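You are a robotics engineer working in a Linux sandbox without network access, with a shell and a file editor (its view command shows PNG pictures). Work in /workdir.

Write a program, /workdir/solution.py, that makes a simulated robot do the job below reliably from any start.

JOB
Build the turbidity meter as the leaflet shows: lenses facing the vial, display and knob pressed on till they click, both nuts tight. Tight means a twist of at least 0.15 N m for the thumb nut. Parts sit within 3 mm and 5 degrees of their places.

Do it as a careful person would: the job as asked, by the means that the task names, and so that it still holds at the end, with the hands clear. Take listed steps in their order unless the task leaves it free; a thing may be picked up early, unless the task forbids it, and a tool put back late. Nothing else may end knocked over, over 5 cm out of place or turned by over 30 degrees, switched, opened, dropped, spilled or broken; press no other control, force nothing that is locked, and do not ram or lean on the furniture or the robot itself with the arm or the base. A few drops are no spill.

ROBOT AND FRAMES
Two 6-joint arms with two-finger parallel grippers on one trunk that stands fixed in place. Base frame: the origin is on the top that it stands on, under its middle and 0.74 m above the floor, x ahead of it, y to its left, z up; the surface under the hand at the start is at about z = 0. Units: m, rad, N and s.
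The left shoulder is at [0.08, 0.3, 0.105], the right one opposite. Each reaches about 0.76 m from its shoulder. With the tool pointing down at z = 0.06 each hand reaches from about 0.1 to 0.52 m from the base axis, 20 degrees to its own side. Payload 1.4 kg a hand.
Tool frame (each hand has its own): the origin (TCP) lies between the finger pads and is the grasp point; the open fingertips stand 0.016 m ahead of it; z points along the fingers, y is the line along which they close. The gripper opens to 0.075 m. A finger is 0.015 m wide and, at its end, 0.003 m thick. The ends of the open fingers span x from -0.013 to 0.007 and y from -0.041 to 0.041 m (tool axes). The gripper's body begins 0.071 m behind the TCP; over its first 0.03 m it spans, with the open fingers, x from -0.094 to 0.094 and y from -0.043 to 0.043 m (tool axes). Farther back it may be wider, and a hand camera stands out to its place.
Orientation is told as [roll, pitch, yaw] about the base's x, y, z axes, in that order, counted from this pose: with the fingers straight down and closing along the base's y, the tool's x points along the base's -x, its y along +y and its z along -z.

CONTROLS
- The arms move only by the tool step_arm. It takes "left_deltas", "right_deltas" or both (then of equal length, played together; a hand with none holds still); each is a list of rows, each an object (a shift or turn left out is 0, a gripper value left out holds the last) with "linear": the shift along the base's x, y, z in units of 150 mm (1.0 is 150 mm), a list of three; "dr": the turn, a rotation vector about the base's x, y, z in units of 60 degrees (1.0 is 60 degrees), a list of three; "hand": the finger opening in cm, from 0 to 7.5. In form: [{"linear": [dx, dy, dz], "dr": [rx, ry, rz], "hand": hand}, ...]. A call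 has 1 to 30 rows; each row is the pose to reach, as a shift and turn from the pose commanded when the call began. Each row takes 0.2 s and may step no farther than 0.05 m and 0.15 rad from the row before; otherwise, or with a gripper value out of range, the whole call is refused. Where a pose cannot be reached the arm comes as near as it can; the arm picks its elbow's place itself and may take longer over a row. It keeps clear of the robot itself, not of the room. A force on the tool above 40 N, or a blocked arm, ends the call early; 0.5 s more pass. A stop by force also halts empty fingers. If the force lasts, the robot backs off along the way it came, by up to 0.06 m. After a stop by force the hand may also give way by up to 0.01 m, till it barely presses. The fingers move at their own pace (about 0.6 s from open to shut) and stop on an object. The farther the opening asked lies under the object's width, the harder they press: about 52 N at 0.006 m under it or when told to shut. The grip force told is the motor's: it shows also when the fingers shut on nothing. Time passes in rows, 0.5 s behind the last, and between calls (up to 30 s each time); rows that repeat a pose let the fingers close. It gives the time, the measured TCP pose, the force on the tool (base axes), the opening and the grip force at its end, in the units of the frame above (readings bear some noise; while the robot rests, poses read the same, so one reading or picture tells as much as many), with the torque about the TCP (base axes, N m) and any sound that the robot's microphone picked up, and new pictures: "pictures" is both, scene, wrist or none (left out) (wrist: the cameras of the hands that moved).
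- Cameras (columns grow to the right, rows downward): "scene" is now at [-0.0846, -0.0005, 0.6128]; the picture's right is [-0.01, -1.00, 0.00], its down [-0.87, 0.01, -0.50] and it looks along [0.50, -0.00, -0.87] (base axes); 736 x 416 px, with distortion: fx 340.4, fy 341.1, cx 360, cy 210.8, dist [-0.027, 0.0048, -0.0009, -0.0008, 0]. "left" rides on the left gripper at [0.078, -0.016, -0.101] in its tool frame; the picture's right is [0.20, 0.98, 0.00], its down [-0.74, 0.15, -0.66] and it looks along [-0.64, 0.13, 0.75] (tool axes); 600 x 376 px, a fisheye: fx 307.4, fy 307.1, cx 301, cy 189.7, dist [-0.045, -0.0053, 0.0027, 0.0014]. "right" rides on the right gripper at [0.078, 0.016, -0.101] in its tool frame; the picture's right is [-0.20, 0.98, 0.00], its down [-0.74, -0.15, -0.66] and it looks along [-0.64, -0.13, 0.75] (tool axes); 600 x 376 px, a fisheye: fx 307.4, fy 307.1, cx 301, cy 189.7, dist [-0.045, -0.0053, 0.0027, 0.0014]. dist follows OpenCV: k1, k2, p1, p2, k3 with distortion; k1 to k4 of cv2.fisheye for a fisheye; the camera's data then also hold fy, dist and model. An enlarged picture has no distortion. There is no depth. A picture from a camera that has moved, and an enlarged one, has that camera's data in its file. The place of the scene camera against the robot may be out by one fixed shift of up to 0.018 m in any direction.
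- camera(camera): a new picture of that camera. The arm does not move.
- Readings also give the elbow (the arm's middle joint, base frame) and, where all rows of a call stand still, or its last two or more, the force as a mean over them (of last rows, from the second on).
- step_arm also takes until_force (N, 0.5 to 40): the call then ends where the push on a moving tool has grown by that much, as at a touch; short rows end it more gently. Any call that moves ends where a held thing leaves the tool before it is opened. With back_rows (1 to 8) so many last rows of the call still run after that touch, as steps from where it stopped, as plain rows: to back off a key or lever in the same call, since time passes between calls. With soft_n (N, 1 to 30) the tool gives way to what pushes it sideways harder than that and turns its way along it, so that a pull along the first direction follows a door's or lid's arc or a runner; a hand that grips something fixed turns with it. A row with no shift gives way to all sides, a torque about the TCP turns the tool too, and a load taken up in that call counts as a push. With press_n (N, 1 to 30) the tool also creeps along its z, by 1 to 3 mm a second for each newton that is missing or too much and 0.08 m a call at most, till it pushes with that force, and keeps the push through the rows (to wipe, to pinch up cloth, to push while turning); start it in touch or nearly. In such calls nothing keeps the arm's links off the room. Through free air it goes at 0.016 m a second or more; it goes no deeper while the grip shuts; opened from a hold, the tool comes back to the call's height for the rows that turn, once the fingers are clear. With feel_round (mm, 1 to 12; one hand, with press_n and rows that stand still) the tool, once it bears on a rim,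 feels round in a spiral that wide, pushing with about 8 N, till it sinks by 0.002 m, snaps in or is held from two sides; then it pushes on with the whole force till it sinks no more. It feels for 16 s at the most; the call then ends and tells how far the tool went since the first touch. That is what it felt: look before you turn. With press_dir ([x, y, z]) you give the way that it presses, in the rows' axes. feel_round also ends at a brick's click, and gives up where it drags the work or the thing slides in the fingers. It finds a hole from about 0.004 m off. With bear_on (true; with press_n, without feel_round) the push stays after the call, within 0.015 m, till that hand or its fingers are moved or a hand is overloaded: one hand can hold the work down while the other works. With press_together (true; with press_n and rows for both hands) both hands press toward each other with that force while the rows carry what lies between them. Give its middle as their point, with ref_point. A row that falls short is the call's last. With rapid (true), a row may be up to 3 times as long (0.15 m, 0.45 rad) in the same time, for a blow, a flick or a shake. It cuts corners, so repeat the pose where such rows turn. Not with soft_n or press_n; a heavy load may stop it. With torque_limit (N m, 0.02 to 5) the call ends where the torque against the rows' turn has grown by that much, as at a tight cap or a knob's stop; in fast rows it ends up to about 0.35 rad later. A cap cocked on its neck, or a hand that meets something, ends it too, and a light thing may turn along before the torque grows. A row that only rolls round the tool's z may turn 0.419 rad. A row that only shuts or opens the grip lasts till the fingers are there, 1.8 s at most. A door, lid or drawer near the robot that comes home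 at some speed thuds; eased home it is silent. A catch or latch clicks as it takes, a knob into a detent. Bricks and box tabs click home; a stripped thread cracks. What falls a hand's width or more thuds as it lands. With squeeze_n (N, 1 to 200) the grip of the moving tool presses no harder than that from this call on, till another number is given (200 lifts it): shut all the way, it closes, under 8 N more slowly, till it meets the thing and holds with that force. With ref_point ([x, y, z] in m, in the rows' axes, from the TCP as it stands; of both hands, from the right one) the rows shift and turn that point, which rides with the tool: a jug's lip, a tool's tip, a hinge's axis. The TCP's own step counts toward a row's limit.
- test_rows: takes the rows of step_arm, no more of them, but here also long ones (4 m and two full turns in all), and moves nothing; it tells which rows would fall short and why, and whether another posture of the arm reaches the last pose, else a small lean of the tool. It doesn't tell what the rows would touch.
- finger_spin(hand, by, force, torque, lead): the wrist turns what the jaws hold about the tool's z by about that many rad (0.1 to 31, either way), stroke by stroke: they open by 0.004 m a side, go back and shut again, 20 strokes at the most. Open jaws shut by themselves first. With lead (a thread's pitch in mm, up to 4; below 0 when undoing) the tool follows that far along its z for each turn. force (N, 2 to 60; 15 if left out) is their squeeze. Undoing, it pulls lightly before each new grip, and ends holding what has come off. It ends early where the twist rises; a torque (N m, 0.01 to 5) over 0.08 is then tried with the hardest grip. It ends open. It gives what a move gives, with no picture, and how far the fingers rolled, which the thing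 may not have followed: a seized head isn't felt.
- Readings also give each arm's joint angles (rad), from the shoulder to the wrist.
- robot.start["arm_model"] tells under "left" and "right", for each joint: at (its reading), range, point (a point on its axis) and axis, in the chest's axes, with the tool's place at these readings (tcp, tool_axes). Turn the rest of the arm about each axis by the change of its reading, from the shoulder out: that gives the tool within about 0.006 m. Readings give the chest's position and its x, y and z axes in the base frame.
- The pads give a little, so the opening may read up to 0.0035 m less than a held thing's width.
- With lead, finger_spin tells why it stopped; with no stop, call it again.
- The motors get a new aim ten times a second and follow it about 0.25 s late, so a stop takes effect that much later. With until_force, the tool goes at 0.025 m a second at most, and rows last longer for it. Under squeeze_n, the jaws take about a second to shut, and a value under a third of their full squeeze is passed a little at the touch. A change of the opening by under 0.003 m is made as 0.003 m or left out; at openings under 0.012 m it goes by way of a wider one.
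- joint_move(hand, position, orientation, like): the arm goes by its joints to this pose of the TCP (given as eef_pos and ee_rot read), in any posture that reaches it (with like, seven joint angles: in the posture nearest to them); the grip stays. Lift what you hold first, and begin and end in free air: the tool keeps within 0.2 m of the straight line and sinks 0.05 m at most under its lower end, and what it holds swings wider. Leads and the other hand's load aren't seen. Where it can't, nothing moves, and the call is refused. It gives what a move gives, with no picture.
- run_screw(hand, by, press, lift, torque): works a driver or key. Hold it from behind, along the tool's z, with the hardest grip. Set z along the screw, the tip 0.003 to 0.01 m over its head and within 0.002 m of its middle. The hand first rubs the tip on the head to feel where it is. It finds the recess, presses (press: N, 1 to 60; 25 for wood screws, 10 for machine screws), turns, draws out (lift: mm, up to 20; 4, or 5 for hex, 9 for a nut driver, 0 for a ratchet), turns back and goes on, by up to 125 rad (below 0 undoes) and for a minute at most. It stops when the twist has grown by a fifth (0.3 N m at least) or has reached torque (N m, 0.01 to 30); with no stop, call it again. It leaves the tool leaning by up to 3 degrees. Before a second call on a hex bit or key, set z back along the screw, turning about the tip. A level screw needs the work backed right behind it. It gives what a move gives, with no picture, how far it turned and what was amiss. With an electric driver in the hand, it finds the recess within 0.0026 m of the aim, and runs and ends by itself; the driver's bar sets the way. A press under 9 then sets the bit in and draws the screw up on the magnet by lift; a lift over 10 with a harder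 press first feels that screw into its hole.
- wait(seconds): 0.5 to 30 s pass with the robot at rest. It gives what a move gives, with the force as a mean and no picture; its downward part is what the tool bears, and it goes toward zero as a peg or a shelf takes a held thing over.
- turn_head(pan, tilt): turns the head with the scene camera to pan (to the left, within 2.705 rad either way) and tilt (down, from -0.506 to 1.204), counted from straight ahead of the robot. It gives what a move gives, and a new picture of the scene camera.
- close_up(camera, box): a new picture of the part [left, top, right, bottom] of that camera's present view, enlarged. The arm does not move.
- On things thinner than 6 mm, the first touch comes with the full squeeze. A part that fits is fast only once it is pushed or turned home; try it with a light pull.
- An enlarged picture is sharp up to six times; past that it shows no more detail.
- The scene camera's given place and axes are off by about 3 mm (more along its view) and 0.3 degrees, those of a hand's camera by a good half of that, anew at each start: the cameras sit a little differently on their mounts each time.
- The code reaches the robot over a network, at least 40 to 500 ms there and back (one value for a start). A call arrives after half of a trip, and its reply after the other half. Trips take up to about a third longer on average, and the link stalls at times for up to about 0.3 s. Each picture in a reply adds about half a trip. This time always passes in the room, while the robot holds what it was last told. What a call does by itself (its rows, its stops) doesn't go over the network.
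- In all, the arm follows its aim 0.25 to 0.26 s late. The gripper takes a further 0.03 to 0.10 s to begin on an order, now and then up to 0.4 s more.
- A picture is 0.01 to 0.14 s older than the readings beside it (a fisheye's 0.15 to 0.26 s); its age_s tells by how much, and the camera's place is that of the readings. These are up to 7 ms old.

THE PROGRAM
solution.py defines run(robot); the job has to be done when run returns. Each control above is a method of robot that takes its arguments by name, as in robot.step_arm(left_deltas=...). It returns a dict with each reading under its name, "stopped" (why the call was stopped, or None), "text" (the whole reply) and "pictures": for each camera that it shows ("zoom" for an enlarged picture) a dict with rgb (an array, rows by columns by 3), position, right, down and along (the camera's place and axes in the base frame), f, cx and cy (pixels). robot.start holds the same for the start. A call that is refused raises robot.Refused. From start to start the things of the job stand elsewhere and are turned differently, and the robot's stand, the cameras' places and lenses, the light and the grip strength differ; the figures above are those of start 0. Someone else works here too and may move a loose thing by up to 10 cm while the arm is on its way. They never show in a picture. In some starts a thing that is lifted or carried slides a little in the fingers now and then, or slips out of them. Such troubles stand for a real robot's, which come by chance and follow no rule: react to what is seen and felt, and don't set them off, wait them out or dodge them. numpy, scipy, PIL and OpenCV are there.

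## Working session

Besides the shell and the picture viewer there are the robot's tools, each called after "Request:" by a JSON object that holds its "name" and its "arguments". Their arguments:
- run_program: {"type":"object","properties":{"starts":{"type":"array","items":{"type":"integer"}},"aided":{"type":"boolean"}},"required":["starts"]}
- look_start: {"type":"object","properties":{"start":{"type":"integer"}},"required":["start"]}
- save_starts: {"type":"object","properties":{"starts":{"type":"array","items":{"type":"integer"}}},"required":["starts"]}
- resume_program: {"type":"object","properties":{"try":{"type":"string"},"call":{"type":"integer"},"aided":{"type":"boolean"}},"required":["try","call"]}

Start 0 reads:
t: 0.0
left_eef_pos: [0.397, 0.2964, 0.1083]
left_ee_rot: [-0.005, 0.025, 0.0]
left_wrist_force: [0.7, -0.2, 1.0]
left_ft_torque: [0.01, 0.0, -0.03]
left_gripper_width: 0.0749
left_grasp_force: 0.0
left_joint angles: [0.007, 0.45, 0.0, 1.344, 1.374, 1.566, 0.007]
left_elbow: [0.195, 0.299, 0.343]
right_eef_pos: [0.3987, -0.2969, 0.1167]
right_ee_rot: [0.003, 0.033, -0.002]
right_wrist_force: [0.4, 0.3, -0.7]
right_ft_torque: [0.0, 0.0, -0.02]
right_gripper_width: 0.0749
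right_grasp_force: 0.1
right_joint angles: [0.007, 0.466, 0.0, 1.288, 1.421, 1.567, 0.009]
right_elbow: [0.1992, -0.2989, 0.341]
chest position: [-0.0, -0.0002, 0.1049]
chest axes: [[1.0, 0.0, 0.0], [0.0, 1.0, 0.0], [0.0, 0.0, 1.0]]
head pan, tilt: [-0.007, 1.049]
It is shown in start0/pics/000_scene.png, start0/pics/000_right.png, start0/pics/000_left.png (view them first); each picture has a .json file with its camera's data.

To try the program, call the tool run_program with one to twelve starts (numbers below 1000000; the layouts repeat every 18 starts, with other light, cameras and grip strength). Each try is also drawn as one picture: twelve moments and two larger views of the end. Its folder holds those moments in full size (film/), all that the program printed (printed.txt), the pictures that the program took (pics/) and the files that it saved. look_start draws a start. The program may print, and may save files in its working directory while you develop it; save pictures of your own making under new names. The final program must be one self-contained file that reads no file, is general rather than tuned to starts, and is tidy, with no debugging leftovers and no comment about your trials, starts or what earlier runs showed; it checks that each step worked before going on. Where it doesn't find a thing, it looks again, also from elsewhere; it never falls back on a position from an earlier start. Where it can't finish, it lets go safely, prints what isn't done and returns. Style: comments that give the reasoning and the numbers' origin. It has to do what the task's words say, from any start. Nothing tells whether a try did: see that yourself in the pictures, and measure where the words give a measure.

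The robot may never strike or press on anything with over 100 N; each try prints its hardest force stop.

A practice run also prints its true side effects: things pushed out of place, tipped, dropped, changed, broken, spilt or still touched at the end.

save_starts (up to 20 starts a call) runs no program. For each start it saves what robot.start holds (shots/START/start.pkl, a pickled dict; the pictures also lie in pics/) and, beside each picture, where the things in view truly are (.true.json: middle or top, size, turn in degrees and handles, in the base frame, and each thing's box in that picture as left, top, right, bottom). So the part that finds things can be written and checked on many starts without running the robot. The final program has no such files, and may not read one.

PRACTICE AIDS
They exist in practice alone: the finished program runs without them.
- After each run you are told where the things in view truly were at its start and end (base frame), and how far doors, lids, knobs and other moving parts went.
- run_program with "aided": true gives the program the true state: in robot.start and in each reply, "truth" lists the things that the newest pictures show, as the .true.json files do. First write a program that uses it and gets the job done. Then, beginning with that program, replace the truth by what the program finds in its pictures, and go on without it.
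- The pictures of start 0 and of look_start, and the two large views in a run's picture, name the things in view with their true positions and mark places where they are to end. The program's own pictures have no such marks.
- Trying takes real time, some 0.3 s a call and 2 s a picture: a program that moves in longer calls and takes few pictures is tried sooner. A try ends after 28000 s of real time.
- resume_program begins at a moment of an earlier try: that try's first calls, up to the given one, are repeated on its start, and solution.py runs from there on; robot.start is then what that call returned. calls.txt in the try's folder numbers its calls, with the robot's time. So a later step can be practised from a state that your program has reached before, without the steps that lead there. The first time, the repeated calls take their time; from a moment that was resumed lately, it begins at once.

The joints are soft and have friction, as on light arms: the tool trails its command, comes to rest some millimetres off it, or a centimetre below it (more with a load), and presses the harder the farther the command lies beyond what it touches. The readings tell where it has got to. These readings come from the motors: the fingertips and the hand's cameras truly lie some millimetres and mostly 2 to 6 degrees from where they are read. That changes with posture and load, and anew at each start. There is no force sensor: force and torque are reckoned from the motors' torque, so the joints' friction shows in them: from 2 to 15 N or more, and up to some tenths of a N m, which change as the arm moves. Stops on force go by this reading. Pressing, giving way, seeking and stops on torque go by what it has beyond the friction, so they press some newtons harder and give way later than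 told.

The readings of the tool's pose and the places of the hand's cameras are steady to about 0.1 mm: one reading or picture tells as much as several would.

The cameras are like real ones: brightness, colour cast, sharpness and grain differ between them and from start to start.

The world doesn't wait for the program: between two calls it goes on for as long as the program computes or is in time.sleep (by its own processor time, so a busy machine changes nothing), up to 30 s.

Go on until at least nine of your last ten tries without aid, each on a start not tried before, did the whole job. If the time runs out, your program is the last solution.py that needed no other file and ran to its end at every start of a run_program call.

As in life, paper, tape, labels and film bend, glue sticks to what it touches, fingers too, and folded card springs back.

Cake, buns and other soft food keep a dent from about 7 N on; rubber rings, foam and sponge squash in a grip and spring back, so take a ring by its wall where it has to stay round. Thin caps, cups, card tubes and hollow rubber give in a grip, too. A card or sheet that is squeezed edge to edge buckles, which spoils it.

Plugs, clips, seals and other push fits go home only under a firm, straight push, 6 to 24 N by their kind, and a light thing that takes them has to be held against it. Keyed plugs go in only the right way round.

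```bash
cd /workdir && ls -laR . | head -50 && cat start0/pics/*.json; nproc; free -g; python3 -c "import cv2, scipy, numpy; print(cv2.__version__, scipy.__version__, numpy.__version__)"; pip list 2>/dev/null
```

```text
.:
total 16
drwxr-xr-x  4 agent agent 4096 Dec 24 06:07 .
drwxr-xr-x 22 root  root  4096 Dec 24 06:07 ..
drwxr-xr-x  2 agent agent 4096 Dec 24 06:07 pics
drwxr-xr-x  3 agent agent 4096 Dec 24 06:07 start0

./pics:
total 8
drwxr-xr-x 2 agent agent 4096 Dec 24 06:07 .
drwxr-xr-x 4 agent agent 4096 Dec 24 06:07 ..

./start0:
total 12
drwxr-xr-x 3 agent agent 4096 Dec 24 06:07 .
drwxr-xr-x 4 agent agent 4096 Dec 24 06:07 ..
drwxr-xr-x 2 agent agent 4096 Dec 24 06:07 pics

./start0/pics:
total 1076
drwxr-xr-x 2 agent agent   4096 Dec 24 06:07 .
drwxr-xr-x 3 agent agent   4096 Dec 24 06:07 ..
-rw-r--r-- 1 agent agent    274 Jan  1  1970 000_left.json
-rw-r--r-- 1 agent agent 311668 Jan  1  1970 000_left.png
-rw-r--r-- 1 agent agent    272 Jan  1  1970 000_right.json
-rw-r--r-- 1 agent agent 329998 Jan  1  1970 000_right.png
-rw-r--r-- 1 agent agent    277 Jan  1  1970 000_scene.json
-rw-r--r-- 1 agent agent 430626 Jan  1  1970 000_scene.png
{"position": [0.3223, 0.2805, 0.2121], "right": [-0.2053, 0.9787, 0.0004], "down": [0.7542, 0.1579, 0.6373], "along": [0.6237, 0.1311, -0.7706], "f": 307.4, "cx": 301.0, "cy": 189.7, "fy": 307.1, "dist": [-0.045, -0.0053, 0.0027, 0.0014], "model": "fisheye", "age_s": 0.229}{"position": [0.3245, -0.2808, 0.22], "right": [0.204, 0.979, -0.0031], "down": [0.7597, -0.1564, 0.6311], "along": [0.6174, -0.1312, -0.7757], "f": 307.4, "cx": 301.0, "cy": 189.7, "fy": 307.1, "dist": [-0.045, -0.0053, 0.0027, 0.0014], "model": "fisheye", "age_s": 0.21}{"position": [-0.0846, -0.0005, 0.6128], "right": [-0.0071, -1.0, 0.0], "down": [-0.8671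, 0.0061, -0.4981], "along": [0.4981, -0.0035, -0.8671], "f": 340.4, "cx": 360.0, "cy": 210.8, "fy": 341.1, "dist": [-0.027, 0.0048, -0.0009, -0.0008, 0], "model": "radial", "age_s": 0.034}2
               total        used        free      shared  buff/cache   available
Mem:               3           0           3           0           0           3
Swap:              0           0           0
4.12.0 1.16.1 2.3.5
```

View /workdir/start0/pics/000_scene.png

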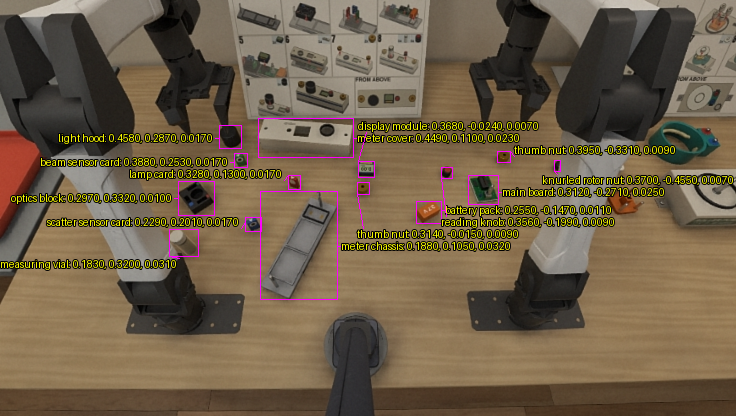

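View /workdir/start0/pics/000_right.png

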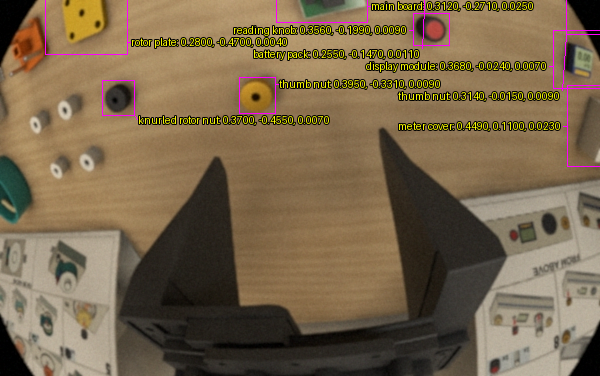

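View /workdir/start0/pics/000_left.png

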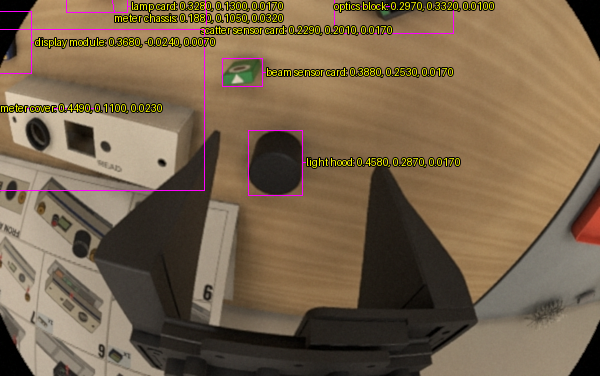

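Request:
{"name": "save_starts", "arguments": {"starts": [0,1,2,3,4,5,6,7,8,9,10,11,12,13,14,15,16,17]}}

```text
shots/0: start.pkl, pics/000_scene.true.json, pics/000_right.true.json, pics/000_left.true.json
shots/1: start.pkl, pics/000_scene.true.json, pics/000_right.true.json, pics/000_left.true.json
shots/2: start.pkl, pics/000_scene.true.json, pics/000_right.true.json, pics/000_left.true.json
shots/3: start.pkl, pics/000_scene.true.json, pics/000_right.true.json, pics/000_left.true.json
shots/4: start.pkl, pics/000_scene.true.json, pics/000_right.true.json, pics/000_left.true.json
shots/5: start.pkl, pics/000_scene.true.json, pics/000_right.true.json, pics/000_left.true.json
shots/6: start.pkl, pics/000_scene.true.json, pics/000_right.true.json, pics/000_left.true.json
shots/7: start.pkl, pics/000_scene.true.json, pics/000_right.true.json, pics/000_left.true.json
shots/8: start.pkl, pics/000_scene.true.json, pics/000_right.true.json, pics/000_left.true.json
shots/9: start.pkl, pics/000_scene.true.json, pics/000_right.true.json, pics/000_left.true.json
shots/10: start.pkl, pics/000_scene.true.json, pics/000_right.true.json, pics/000_left.true.json
shots/11: start.pkl, pics/000_scene.true.json, pics/000_right.true.json, pics/000_left.true.json
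shots/12: start.pkl, pics/000_scene.true.json, pics/000_right.true.json, pics/000_left.true.json
shots/13: start.pkl, pics/000_scene.true.json, pics/000_right.true.json, pics/000_left.true.json
shots/14: start.pkl, pics/000_scene.true.json, pics/000_right.true.json, pics/000_left.true.json
shots/15: start.pkl, pics/000_scene.true.json, pics/000_right.true.json, pics/000_left.true.json
shots/16: start.pkl, pics/000_scene.true.json, pics/000_right.true.json, pics/000_left.true.json
shots/17: start.pkl, pics/000_scene.true.json, pics/000_right.true.json, pics/000_left.true.json
```

```bash
cd /workdir && cat > solution.py <<'EOF'
import numpy as np
from PIL import Image
def run(robot):
    print({k:v for k,v in robot.start.items() if k!='pictures'})
    r=robot.turn_head(pan=0.0,tilt=0.75)
    print(r['text'])
    Image.fromarray(r['pictures']['scene']['rgb']).save('head.png')
    r=robot.close_up(camera='scene',box=[220,0,440,230])
    print(r['text'], {k:v for k,v in r['pictures']['zoom'].items() if k!='rgb'}, r['pictures']['zoom']['rgb'].shape)
    Image.fromarray(r['pictures']['zoom']['rgb']).save('z1.png')
EOF
```

```text
(no output)
```

Request:
{"name": "run_program", "arguments": {"starts": [0], "aided": true}}

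```text
start 0: the program ran to its end; ended at 2 s after 2 calls; force stops 0; side effects: none; picture: runs/002_start0/film.png
truly, at the start (base frame, m): meter chassis middle [0.188, 0.105, 0.032], turned -23.0 degrees; optics block middle [0.297, 0.332, 0.01], turned 41.0 degrees; lamp card middle [0.328, 0.13, 0.017], turned -111.0 degrees; beam sensor card middle [0.388, 0.253, 0.017], turned -73.0 degrees; scatter sensor card middle [0.229, 0.201, 0.017], turned -61.0 degrees; main board middle [0.312, -0.271, 0.025], turned -172.0 degrees; battery pack middle [0.255, -0.147, 0.011], turned 31.0 degrees; meter cover middle [0.449, 0.11, 0.023], turned 83.0 degrees; measuring vial middle [0.183, 0.32, 0.031], turned -134.0 degrees; light hood middle [0.458, 0.287, 0.017], turned 70.0 degrees; display module middle [0.368, -0.024, 0.007], turned 88.0 degrees; thumb nut middle [0.314, -0.015, 0.009], turned 43.0 degrees; thumb nut middle [0.395, -0.331, 0.009], turned -11.0 degrees; reading knob middle [0.356, -0.199, 0.009], turned -177.0 degrees; knurled rotor nut middle [0.37, -0.455, 0.007], turned 90.0 degrees; rotor plate middle [0.28, -0.47, 0.004], turned -95.0 degrees
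truly, at the end (base frame, m): meter chassis middle [0.188, 0.105, 0.032], turned -23.0 degrees; optics block middle [0.297, 0.332, 0.01], turned 41.0 degrees; lamp card middle [0.328, 0.13, 0.017], turned -111.0 degrees; beam sensor card middle [0.388, 0.253, 0.017], turned -73.0 degrees; scatter sensor card middle [0.229, 0.201, 0.017], turned -61.0 degrees; main board middle [0.312, -0.271, 0.025], turned -172.0 degrees; battery pack middle [0.255, -0.147, 0.011], turned 31.0 degrees; meter cover middle [0.449, 0.11, 0.023], turned 83.0 degrees; measuring vial middle [0.183, 0.32, 0.031], turned -134.0 degrees; light hood middle [0.458, 0.287, 0.017], turned 70.0 degrees; display module middle [0.368, -0.024, 0.007], turned 88.0 degrees; thumb nut middle [0.314, -0.015, 0.009], turned 43.0 degrees; thumb nut middle [0.395, -0.331, 0.009], turned -11.0 degrees; reading knob middle [0.356, -0.199, 0.009], turned -177.0 degrees; knurled rotor nut middle [0.37, -0.455, 0.007], turned 90.0 degrees; rotor plate middle [0.28, -0.47, 0.004], turned -95.0 degrees
.00716], 'range': [[-2.58309, 3.01942], [-1.53589, 2.05949], [0.0, 0.0], [0.03491, 3.05433], [-1.53589, 1.53589], [0.03491, 3.10669], [-2.05949, 2.05949]], 'point': [[0.06, 0.3, -0.0409], [0.08, 0.2998, 0.0], [0.08, 0.2998, 0.0], [0.1947, 0.2991, 0.2378], [0.4469, 0.2975, 0.2424], [0.4846, 0.2973, 0.1675], [0.4442, 0.2974, 0.1332]], 'axis': [[0.0, 0.0, -1.0], [0.0063, 1.0, 0.0], [0.0, 0.0, 0.0], [0.0063, 1.0, 0.0], [0.0063, 1.0, 0.0], [0.9997, -0.0063, -0.0246], [0.0246, 0.0054, 0.9997]], 'slides': [False, False, False, False, False, False, False], 'tcp': [0.397, 0.2966, 0.0033], 'tool_axes': [[-0.9997, -0.0008, 0.0246], [-0.0009, 1.0, -0.0054], [-0.0246, -0.0054, -0.9997]]}, 'right': {'at': [0.00646, 0.46618, 0.0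, 1.2877, 1.4207, 1.56731, 0.0089], 'range': [[-2.58309, 3.01942], [-1.53589, 2.05949], [0.0, 0.0], [0.03491, 3.05433], [-1.53589, 1.53589], [0.03491, 3.10669], [-2.05949, 2.05949]], 'point': [[0.06, -0.3, -0.0409], [0.08, -0.2998, 0.0], [0.08, -0.2998, 0.0], [0.1987, -0.2991, 0.2359], [0.4505, -0.2975, 0.2503], [0.4875, -0.2972, 0.175], [0.4469, -0.2974, 0.141]], 'axis': [[0.0, 0.0, 1.0], [-0.0065, 1.0, 0.0], [0.0, 0.0, 0.0], [-0.0065, 1.0, 0.0], [-0.0065, 1.0, 0.0], [-0.9994, -0.0065, 0.0329], [-0.0329, 0.0032, -0.9995]], 'slides': [False, False, False, False, False, False, False], 'tcp': [0.3986, -0.2969, 0.0115], 'tool_axes': [[-0.9995, 0.0025, 0.0329], [0.0026, 1.0, 0.0031], [-0.0329, 0.0032, -0.9995]]}}}
t: 1.3
left_eef_pos: [0.397, 0.2963, 0.1083]
left_ee_rot: [-0.005, 0.025, 0.0]
left_wrist_force: [0.3, -0.1, 0.0]
left_ft_torque: [0.05, 0.02, 0.0]
left_gripper_width: 0.0749
left_grasp_force: 0.1
left_joint angles: [0.007, 0.45, 0.0, 1.342, 1.374, 1.566, 0.007]
left_elbow: [0.195, 0.299, 0.343]
right_eef_pos: [0.3988, -0.2967, 0.1167]
right_ee_rot: [0.003, 0.033, -0.002]
right_wrist_force: [1.0, 1.2, -0.3]
right_ft_torque: [-0.03, 0.01, -0.02]
right_gripper_width: 0.0749
right_grasp_force: 0.0
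right_joint angles: [0.007, 0.466, 0.0, 1.288, 1.421, 1.567, 0.009]
right_elbow: [0.1992, -0.2989, 0.341]
chest position: [-0.0, -0.0002, 0.1049]
chest axes: [[1.0, 0.0, 0.0], [0.0, 1.0, 0.0], [0.0, 0.0, 1.0]]
head pan, tilt: [-0.002, 0.752]
1.79 times; it has an f, cx and cy of its own {'position': array([-6.410e-02, -1.000e-04,  6.385e-01]), 'right': array([-0.0011, -1.    ,  0.    ]), 'down': array([-6.829e-01,  7.000e-04, -7.305e-01]), 'along': array([ 0.7305, -0.0008, -0.6829]), 'f': 610.3, 'cx': 422.2, 'cy': 381.3, 'age_s': 0.025} (416, 736, 3)
```

```bash
cd /workdir && ls -R runs/002_start0 | head -40; cat runs/002_start0/printed.txt | head -c 14000; echo; cat shots/0/pics/000_scene.true.json
```

```text
runs/002_start0:
calls.txt
film
film.png
head.png
pics
printed.txt
solution.py
z1.png

runs/002_start0/film:
00_0s.png
01_0s.png
02_0s.png
03_1s.png
04_1s.png
05_1s.png
06_1s.png
07_1s.png
08_1s.png
09_2s.png
10_2s.png
11_2s.png

runs/002_start0/pics:
000_left.json
000_left.png
000_right.json
000_right.png
000_scene.json
000_scene.png
001_scene.json
001_scene.png
002_zoom.json
002_zoom.png
{'stopped': None, 'text': 't: 0.0\nleft_eef_pos: [0.397, 0.2964, 0.1083]\nleft_ee_rot: [-0.005, 0.025, 0.0]\nleft_wrist_force: [0.7, -0.2, 1.0]\nleft_ft_torque: [0.01, 0.0, -0.03]\nleft_gripper_width: 0.0749\nleft_grasp_force: 0.0\nleft_joint angles: [0.007, 0.45, 0.0, 1.344, 1.374, 1.566, 0.007]\nleft_elbow: [0.195, 0.299, 0.343]\nright_eef_pos: [0.3987, -0.2969, 0.1167]\nright_ee_rot: [0.003, 0.033, -0.002]\nright_wrist_force: [0.4, 0.3, -0.7]\nright_ft_torque: [0.0, 0.0, -0.02]\nright_gripper_width: 0.0749\nright_grasp_force: 0.1\nright_joint angles: [0.007, 0.466, 0.0, 1.288, 1.421, 1.567, 0.009]\nright_elbow: [0.1992, -0.2989, 0.341]\nchest position: [-0.0, -0.0002, 0.1049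]\nchest axes: [[1.0, 0.0, 0.0], [0.0, 1.0, 0.0], [0.0, 0.0, 1.0]]\nhead pan, tilt: [-0.007, 1.049]', 't': 0.0, 'left_eef_pos': [0.397, 0.2964, 0.1083], 'left_ee_rot': [-0.005, 0.025, 0.0], 'left_wrist_force': [0.7, -0.2, 1.0], 'left_ft_torque': [0.01, 0.0, -0.03], 'left_gripper_width': 0.0749, 'left_grasp_force': 0.0, 'left_joint angles': [0.007, 0.45, 0.0, 1.344, 1.374, 1.566, 0.007], 'left_elbow': [0.195, 0.299, 0.343], 'right_eef_pos': [0.3987, -0.2969, 0.1167], 'right_ee_rot': [0.003, 0.033, -0.002], 'right_wrist_force': [0.4, 0.3, -0.7], 'right_ft_torque': [0.0, 0.0, -0.02], 'right_gripper_width': 0.0749, 'right_grasp_force': 0.1, 'right_joint angles': [0.007, 0.466, 0.0, 1.288, 1.421, 1.567, 0.009], 'right_elbow': [0.1992, -0.2989, 0.341], 'chest position': [-0.0, -0.0002, 0.1049], 'chest axes': [[1.0, 0.0, 0.0], [0.0, 1.0, 0.0], [0.0, 0.0, 1.0]], 'head pan, tilt': [-0.007, 1.049], 'truth': [{'name': 'meter chassis', 'centre': [0.188, 0.105, 0.032], 'size': [0.204, 0.06, 0.064], 'yaw': -23.0, 'tilt': 0, 'foot_top_z': [0.0, 0.064]}, {'name': 'optics block', 'centre': [0.297, 0.332, 0.01], 'size': [0.058, 0.046, 0.019], 'yaw': 41.0, 'tilt': 0, 'foot_top_z': [0.0, 0.019]}, {'name': 'lamp card', 'centre': [0.328, 0.13, 0.017], 'size': [0.02, 0.008, 0.033], 'yaw': -111.0, 'tilt': 0, 'foot_top_z': [0.0, 0.033]}, {'name': 'beam sensor card', 'centre': [0.388, 0.253, 0.017], 'size': [0.02, 0.008, 0.033], 'yaw': -73.0, 'tilt': 0, 'foot_top_z': [0.0, 0.033]}, {'name': 'scatter sensor card', 'centre': [0.229, 0.201, 0.017], 'size': [0.02, 0.008, 0.033], 'yaw': -61.0, 'tilt': 0, 'foot_top_z': [0.0, 0.033]}, {'name': 'main board', 'centre': [0.312, -0.271, 0.025], 'size': [0.06, 0.044, 0.049], 'yaw': -172.0, 'tilt': 0, 'foot_top_z': [0.0, 0.049]}, {'name': 'battery pack', 'centre':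 [0.255, -0.147, 0.011], 'size': [0.024, 0.042, 0.022], 'yaw': 31.0, 'tilt': 0, 'foot_top_z': [0.0, 0.022]}, {'name': 'meter cover', 'centre': [0.449, 0.11, 0.023], 'size': [0.204, 0.06, 0.046], 'yaw': 83.0, 'tilt': 0, 'foot_top_z': [0.0, 0.046]}, {'name': 'measuring vial', 'centre': [0.183, 0.32, 0.031], 'size': [0.025, 0.025, 0.062], 'yaw': -134.0, 'tilt': 0, 'foot_top_z': [0.0, 0.062]}, {'name': 'light hood', 'centre': [0.458, 0.287, 0.017], 'size': [0.04, 0.04, 0.034], 'yaw': 70.0, 'tilt': 0, 'foot_top_z': [0.0, 0.034]}, {'name': 'display module', 'centre': [0.368, -0.024, 0.007], 'size': [0.034, 0.03, 0.014], 'yaw': 88.0, 'tilt': 0, 'foot_top_z': [0.0, 0.014]}, {'name': 'thumb nut', 'centre': [0.314, -0.015, 0.009], 'size': [0.024, 0.024, 0.018], 'yaw': 43.0, 'tilt': 0, 'foot_top_z': [0.0, 0.018]}, {'name': 'thumb nut', 'centre': [0.395, -0.331, 0.009], 'size': [0.024, 0.024, 0.018], 'yaw': -11.0, 'tilt': 0, 'foot_top_z': [0.0, 0.018]}, {'name': 'reading knob', 'centre': [0.356, -0.199, 0.009], 'size': [0.019, 0.019, 0.017], 'yaw': -177.0, 'tilt': 0, 'foot_top_z': [0.0, 0.017]}, {'name': 'knurled rotor nut', 'centre': [0.37, -0.455, 0.007], 'size': [0.024, 0.024, 0.014], 'yaw': 90.0, 'tilt': 0, 'foot_top_z': [0.0, 0.014]}, {'name': 'rotor plate', 'centre': [0.28, -0.47, 0.004], 'size': [0.048, 0.048, 0.008], 'yaw': -95.0, 'tilt': 0, 'foot_top_z': [0.0, 0.008]}], 'arm_model': {'left': {'at': [0.00628, 0.4496, 0.0, 1.34303, 1.37357, 1.56521, 0.00716], 'range': [[-2.58309, 3.01942], [-1.53589, 2.05949], [0.0, 0.0], [0.03491, 3.05433], [-1.53589, 1.53589], [0.03491, 3.10669], [-2.05949, 2.05949]], 'point': [[0.06, 0.3, -0.0409], [0.08, 0.2998, 0.0], [0.08, 0.2998, 0.0], [0.1947, 0.2991, 0.2378], [0.4469, 0.2975, 0.2424], [0.4846, 0.2973, 0.1675], [0.4442, 0.2974, 0.1332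]], 'axis': [[0.0, 0.0, -1.0], [0.0063, 1.0, 0.0], [0.0, 0.0, 0.0], [0.0063, 1.0, 0.0], [0.0063, 1.0, 0.0], [0.9997, -0.0063, -0.0246], [0.0246, 0.0054, 0.9997]], 'slides': [False, False, False, False, False, False, False], 'tcp': [0.397, 0.2966, 0.0033], 'tool_axes': [[-0.9997, -0.0008, 0.0246], [-0.0009, 1.0, -0.0054], [-0.0246, -0.0054, -0.9997]]}, 'right': {'at': [0.00646, 0.46618, 0.0, 1.2877, 1.4207, 1.56731, 0.0089], 'range': [[-2.58309, 3.01942], [-1.53589, 2.05949], [0.0, 0.0], [0.03491, 3.05433], [-1.53589, 1.53589], [0.03491, 3.10669], [-2.05949, 2.05949]], 'point': [[0.06, -0.3, -0.0409], [0.08, -0.2998, 0.0], [0.08, -0.2998, 0.0], [0.1987, -0.2991, 0.2359], [0.4505, -0.2975, 0.2503], [0.4875, -0.2972, 0.175], [0.4469, -0.2974, 0.141]], 'axis': [[0.0, 0.0, 1.0], [-0.0065, 1.0, 0.0], [0.0, 0.0, 0.0], [-0.0065, 1.0, 0.0], [-0.0065, 1.0, 0.0], [-0.9994, -0.0065, 0.0329], [-0.0329, 0.0032, -0.9995]], 'slides': [False, False, False, False, False, False, False], 'tcp': [0.3986, -0.2969, 0.0115], 'tool_axes': [[-0.9995, 0.0025, 0.0329], [0.0026, 1.0, 0.0031], [-0.0329, 0.0032, -0.9995]]}}}
t: 1.3
left_eef_pos: [0.397, 0.2963, 0.1083]
left_ee_rot: [-0.005, 0.025, 0.0]
left_wrist_force: [0.3, -0.1, 0.0]
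left_ft_torque: [0.05, 0.02, 0.0]
left_gripper_width: 0.0749
left_grasp_force: 0.1
left_joint angles: [0.007, 0.45, 0.0, 1.342, 1.374, 1.566, 0.007]
left_elbow: [0.195, 0.299, 0.343]
right_eef_pos: [0.3988, -0.2967, 0.1167]
right_ee_rot: [0.003, 0.033, -0.002]
right_wrist_force: [1.0, 1.2, -0.3]
right_ft_torque: [-0.03, 0.01, -0.02]
right_gripper_width: 0.0749
right_grasp_force: 0.0
right_joint angles: [0.007, 0.466, 0.0, 1.288, 1.421, 1.567, 0.009]
right_elbow: [0.1992, -0.2989, 0.341]
chest position: [-0.0, -0.0002, 0.1049]
chest axes: [[1.0, 0.0, 0.0], [0.0, 1.0, 0.0], [0.0, 0.0, 1.0]]
head pan, tilt: [-0.002, 0.752]
1.79 times; it has an f, cx and cy of its own {'position': array([-6.410e-02, -1.000e-04,  6.385e-01]), 'right': array([-0.0011, -1.    ,  0.    ]), 'down': array([-6.829e-01,  7.000e-04, -7.305e-01]), 'along': array([ 0.7305, -0.0008, -0.6829]), 'f': 610.3, 'cx': 422.2, 'cy': 381.3, 'age_s': 0.025} (416, 736, 3)

{"time_s": 0.0, "things": [{"name": "meter chassis", "centre": [0.188, 0.105, 0.032], "size": [0.204, 0.06, 0.064], "yaw": -23.0, "tilt": 0, "foot_top_z": [0.0, 0.064], "box": [260, 191, 337, 299]}, {"name": "optics block", "centre": [0.297, 0.332, 0.01], "size": [0.058, 0.046, 0.019], "yaw": 41.0, "tilt": 0, "foot_top_z": [0.0, 0.019], "box": [178, 181, 214, 215]}, {"name": "lamp card", "centre": [0.328, 0.13, 0.017], "size": [0.02, 0.008, 0.033], "yaw": -111.0, "tilt": 0, "foot_top_z": [0.0, 0.033], "box": [288, 175, 300, 189]}, {"name": "beam sensor card", "centre": [0.388, 0.253, 0.017], "size": [0.02, 0.008, 0.033], "yaw": -73.0, "tilt": 0, "foot_top_z": [0.0, 0.033], "box": [234, 153, 247, 167]}, {"name": "scatter sensor card", "centre": [0.229, 0.201, 0.017], "size": [0.02, 0.008, 0.033], "yaw": -61.0, "tilt": 0, "foot_top_z": [0.0, 0.033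], "box": [245, 217, 261, 231]}, {"name": "main board", "centre": [0.312, -0.271, 0.025], "size": [0.06, 0.044, 0.049], "yaw": -172.0, "tilt": 0, "foot_top_z": [0.0, 0.049], "box": [468, 175, 498, 204]}, {"name": "battery pack", "centre": [0.255, -0.147, 0.011], "size": [0.024, 0.042, 0.022], "yaw": 31.0, "tilt": 0, "foot_top_z": [0.0, 0.022], "box": [416, 201, 441, 223]}, {"name": "meter cover", "centre": [0.449, 0.11, 0.023], "size": [0.204, 0.06, 0.046], "yaw": 83.0, "tilt": 0, "foot_top_z": [0.0, 0.046], "box": [258, 118, 353, 157]}, {"name": "measuring vial", "centre": [0.183, 0.32, 0.031], "size": [0.025, 0.025, 0.062], "yaw": -134.0, "tilt": 0, "foot_top_z": [0.0, 0.062], "box": [169, 229, 198, 256]}, {"name": "light hood", "centre": [0.458, 0.287, 0.017], "size": [0.04, 0.04, 0.034], "yaw": 70.0, "tilt": 0, "foot_top_z": [0.0, 0.034], "box": [219, 125, 241, 148]}, {"name": "display module", "centre": [0.368, -0.024, 0.007], "size": [0.034, 0.03, 0.014], "yaw": 88.0, "tilt": 0, "foot_top_z": [0.0, 0.014], "box": [358, 161, 374, 177]}, {"name": "thumb nut", "centre": [0.314, -0.015, 0.009], "size": [0.024, 0.024, 0.018], "yaw": 43.0, "tilt": 0, "foot_top_z": [0.0, 0.018], "box": [357, 182, 369, 194]}, {"name": "thumb nut", "centre": [0.395, -0.331, 0.009], "size": [0.024, 0.024, 0.018], "yaw": -11.0, "tilt": 0, "foot_top_z": [0.0, 0.018], "box": [497, 151, 510, 162]}, {"name": "reading knob", "centre": [0.356, -0.199, 0.009], "size": [0.019, 0.019, 0.017], "yaw": -177.0, "tilt": 0, "foot_top_z": [0.0, 0.017], "box": [441, 167, 452, 178]}, {"name": "knurled rotor nut", "centre": [0.37, -0.455, 0.007], "size": [0.024, 0.024, 0.014], "yaw": 90.0, "tilt": 0, "foot_top_z": [0.0, 0.014], "box": [554, 160, 560, 171]}, {"name": "rotor plate", "centre": [0.28, -0.47, 0.004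], "size": [0.048, 0.048, 0.008], "yaw": -95.0, "tilt": 0, "foot_top_z": [0.0, 0.008]}]}
```

View /workdir/runs/002_start0/film.png

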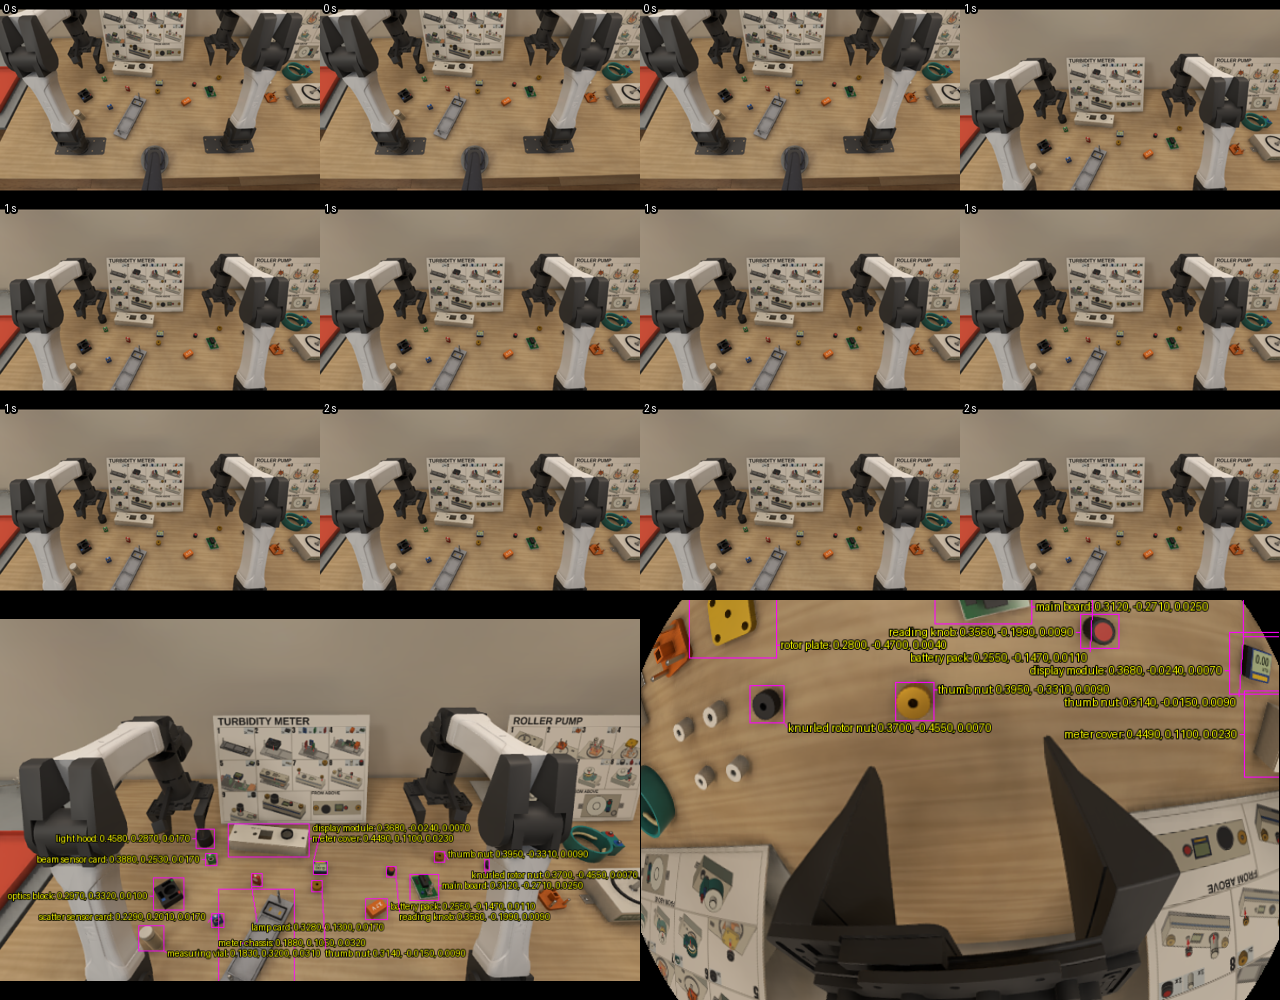

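```bash
cd /workdir && cat > solution.py <<'EOF'
import numpy as np
from PIL import Image
def run(robot):
    r=robot.turn_head(pan=0.0,tilt=0.75)
    i=0
    for y in (108,146,184):
        for x in (240,330):
            r=robot.close_up(camera='scene',box=[x,y,x+100,y+57])
            Image.fromarray(r['pictures']['zoom']['rgb']).save(f'z{i}.png'); i+=1
    r=robot.close_up(camera='scene',box=[230,105,440,240])
    Image.fromarray(r['pictures']['zoom']['rgb']).save(f'zall.png')
    r=robot.turn_head(pan=0.0,tilt=1.05)
    for n,b in enumerate([[240,180,360,310],[160,150,283,220],[240,105,363,175],[340,150,463,230],[430,140,553,220],[150,200,273,270]]):
        r=robot.close_up(camera='scene',box=b)
        print(r['text'])
        Image.fromarray(r['pictures']['zoom']['rgb']).save(f'p{n}.png')
EOF
```

```text
(no output)
```

Request:
{"name": "run_program", "arguments": {"starts": [0]}}

```text
start 0: the program ran to its end; ended at 6 s after 15 calls; force stops 0; side effects: none; picture: runs/003_start0/film.png
truly, at the start (base frame, m): meter chassis middle [0.188, 0.105, 0.032], turned -23.0 degrees; optics block middle [0.297, 0.332, 0.01], turned 41.0 degrees; lamp card middle [0.328, 0.13, 0.017], turned -111.0 degrees; beam sensor card middle [0.388, 0.253, 0.017], turned -73.0 degrees; scatter sensor card middle [0.229, 0.201, 0.017], turned -61.0 degrees; main board middle [0.312, -0.271, 0.025], turned -172.0 degrees; battery pack middle [0.255, -0.147, 0.011], turned 31.0 degrees; meter cover middle [0.449, 0.11, 0.023], turned 83.0 degrees; measuring vial middle [0.183, 0.32, 0.031], turned -134.0 degrees; light hood middle [0.458, 0.287, 0.017], turned 70.0 degrees; display module middle [0.368, -0.024, 0.007], turned 88.0 degrees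; thumb nut middle [0.314, -0.015, 0.009], turned 43.0 degrees; thumb nut middle [0.395, -0.331, 0.009], turned -11.0 degrees; reading knob middle [0.356, -0.199, 0.009], turned -177.0 degrees; knurled rotor nut middle [0.37, -0.455, 0.007], turned 90.0 degrees; rotor plate middle [0.28, -0.47, 0.004], turned -95.0 degrees
truly, at the end (base frame, m): meter chassis middle [0.188, 0.105, 0.032], turned -23.0 degrees; optics block middle [0.297, 0.332, 0.01], turned 41.0 degrees; lamp card middle [0.328, 0.13, 0.017], turned -111.0 degrees; beam sensor card middle [0.388, 0.253, 0.017], turned -73.0 degrees; scatter sensor card middle [0.229, 0.201, 0.017], turned -61.0 degrees; main board middle [0.312, -0.271, 0.025], turned -172.0 degrees; battery pack middle [0.255, -0.147, 0.011], turned 31.0 degrees; meter cover middle [0.449, 0.11, 0.023], turned 83.0 degrees; measuring vial middle [0.183, 0.32, 0.031], turned -134.0 degrees; light hood middle [0.458, 0.287, 0.017], turned 70.0 degrees; display module middle [0.368, -0.024, 0.007], turned 88.0 degrees; thumb nut middle [0.314, -0.015, 0.009], turned 43.0 degrees; thumb nut middle [0.395, -0.331, 0.009], turned -11.0 degrees; reading knob middle [0.356, -0.199, 0.009], turned -177.0 degrees; knurled rotor nut middle [0.37, -0.455, 0.007], turned 90.0 degrees; rotor plate middle [0.28, -0.47, 0.004], turned -95.0 degrees
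3.19 times; it has an f, cx and cy of its own
5.91 times; it has an f, cx and cy of its own
5.92 times; it has an f, cx and cy of its own
5.20 times; it has an f, cx and cy of its own
5.16 times; it has an f, cx and cy of its own
5.89 times; it has an f, cx and cy of its own
```

```bash
cd /workdir/runs/003_start0 && python3 -c "
from PIL import Image
W,H=736,416
im=Image.new('RGB',(2*W,3*H))
for i in range(6): im.paste(Image.open(f'z{i}.png'),((i%2)*W,(i//2)*H))
im.save('/tmp/leaf.png')
im=Image.new('RGB',(2*W,3*H))
for i in range(6): im.paste(Image.open(f'p{i}.png'),((i%2)*W,(i//2)*H))
im.save('/tmp/parts.png')
"; cat calls.txt
```

```text
1 1.3 s turn_head
2 1.4 s close_up
3 1.6 s close_up
4 1.9 s close_up
5 2.1 s close_up
6 2.4 s close_up
7 2.6 s close_up
8 2.9 s close_up
9 4.4 s turn_head
10 4.5 s close_up
11 4.8 s close_up
12 5.1 s close_up
13 5.3 s close_up
14 5.6 s close_up
15 6.0 s close_up
```

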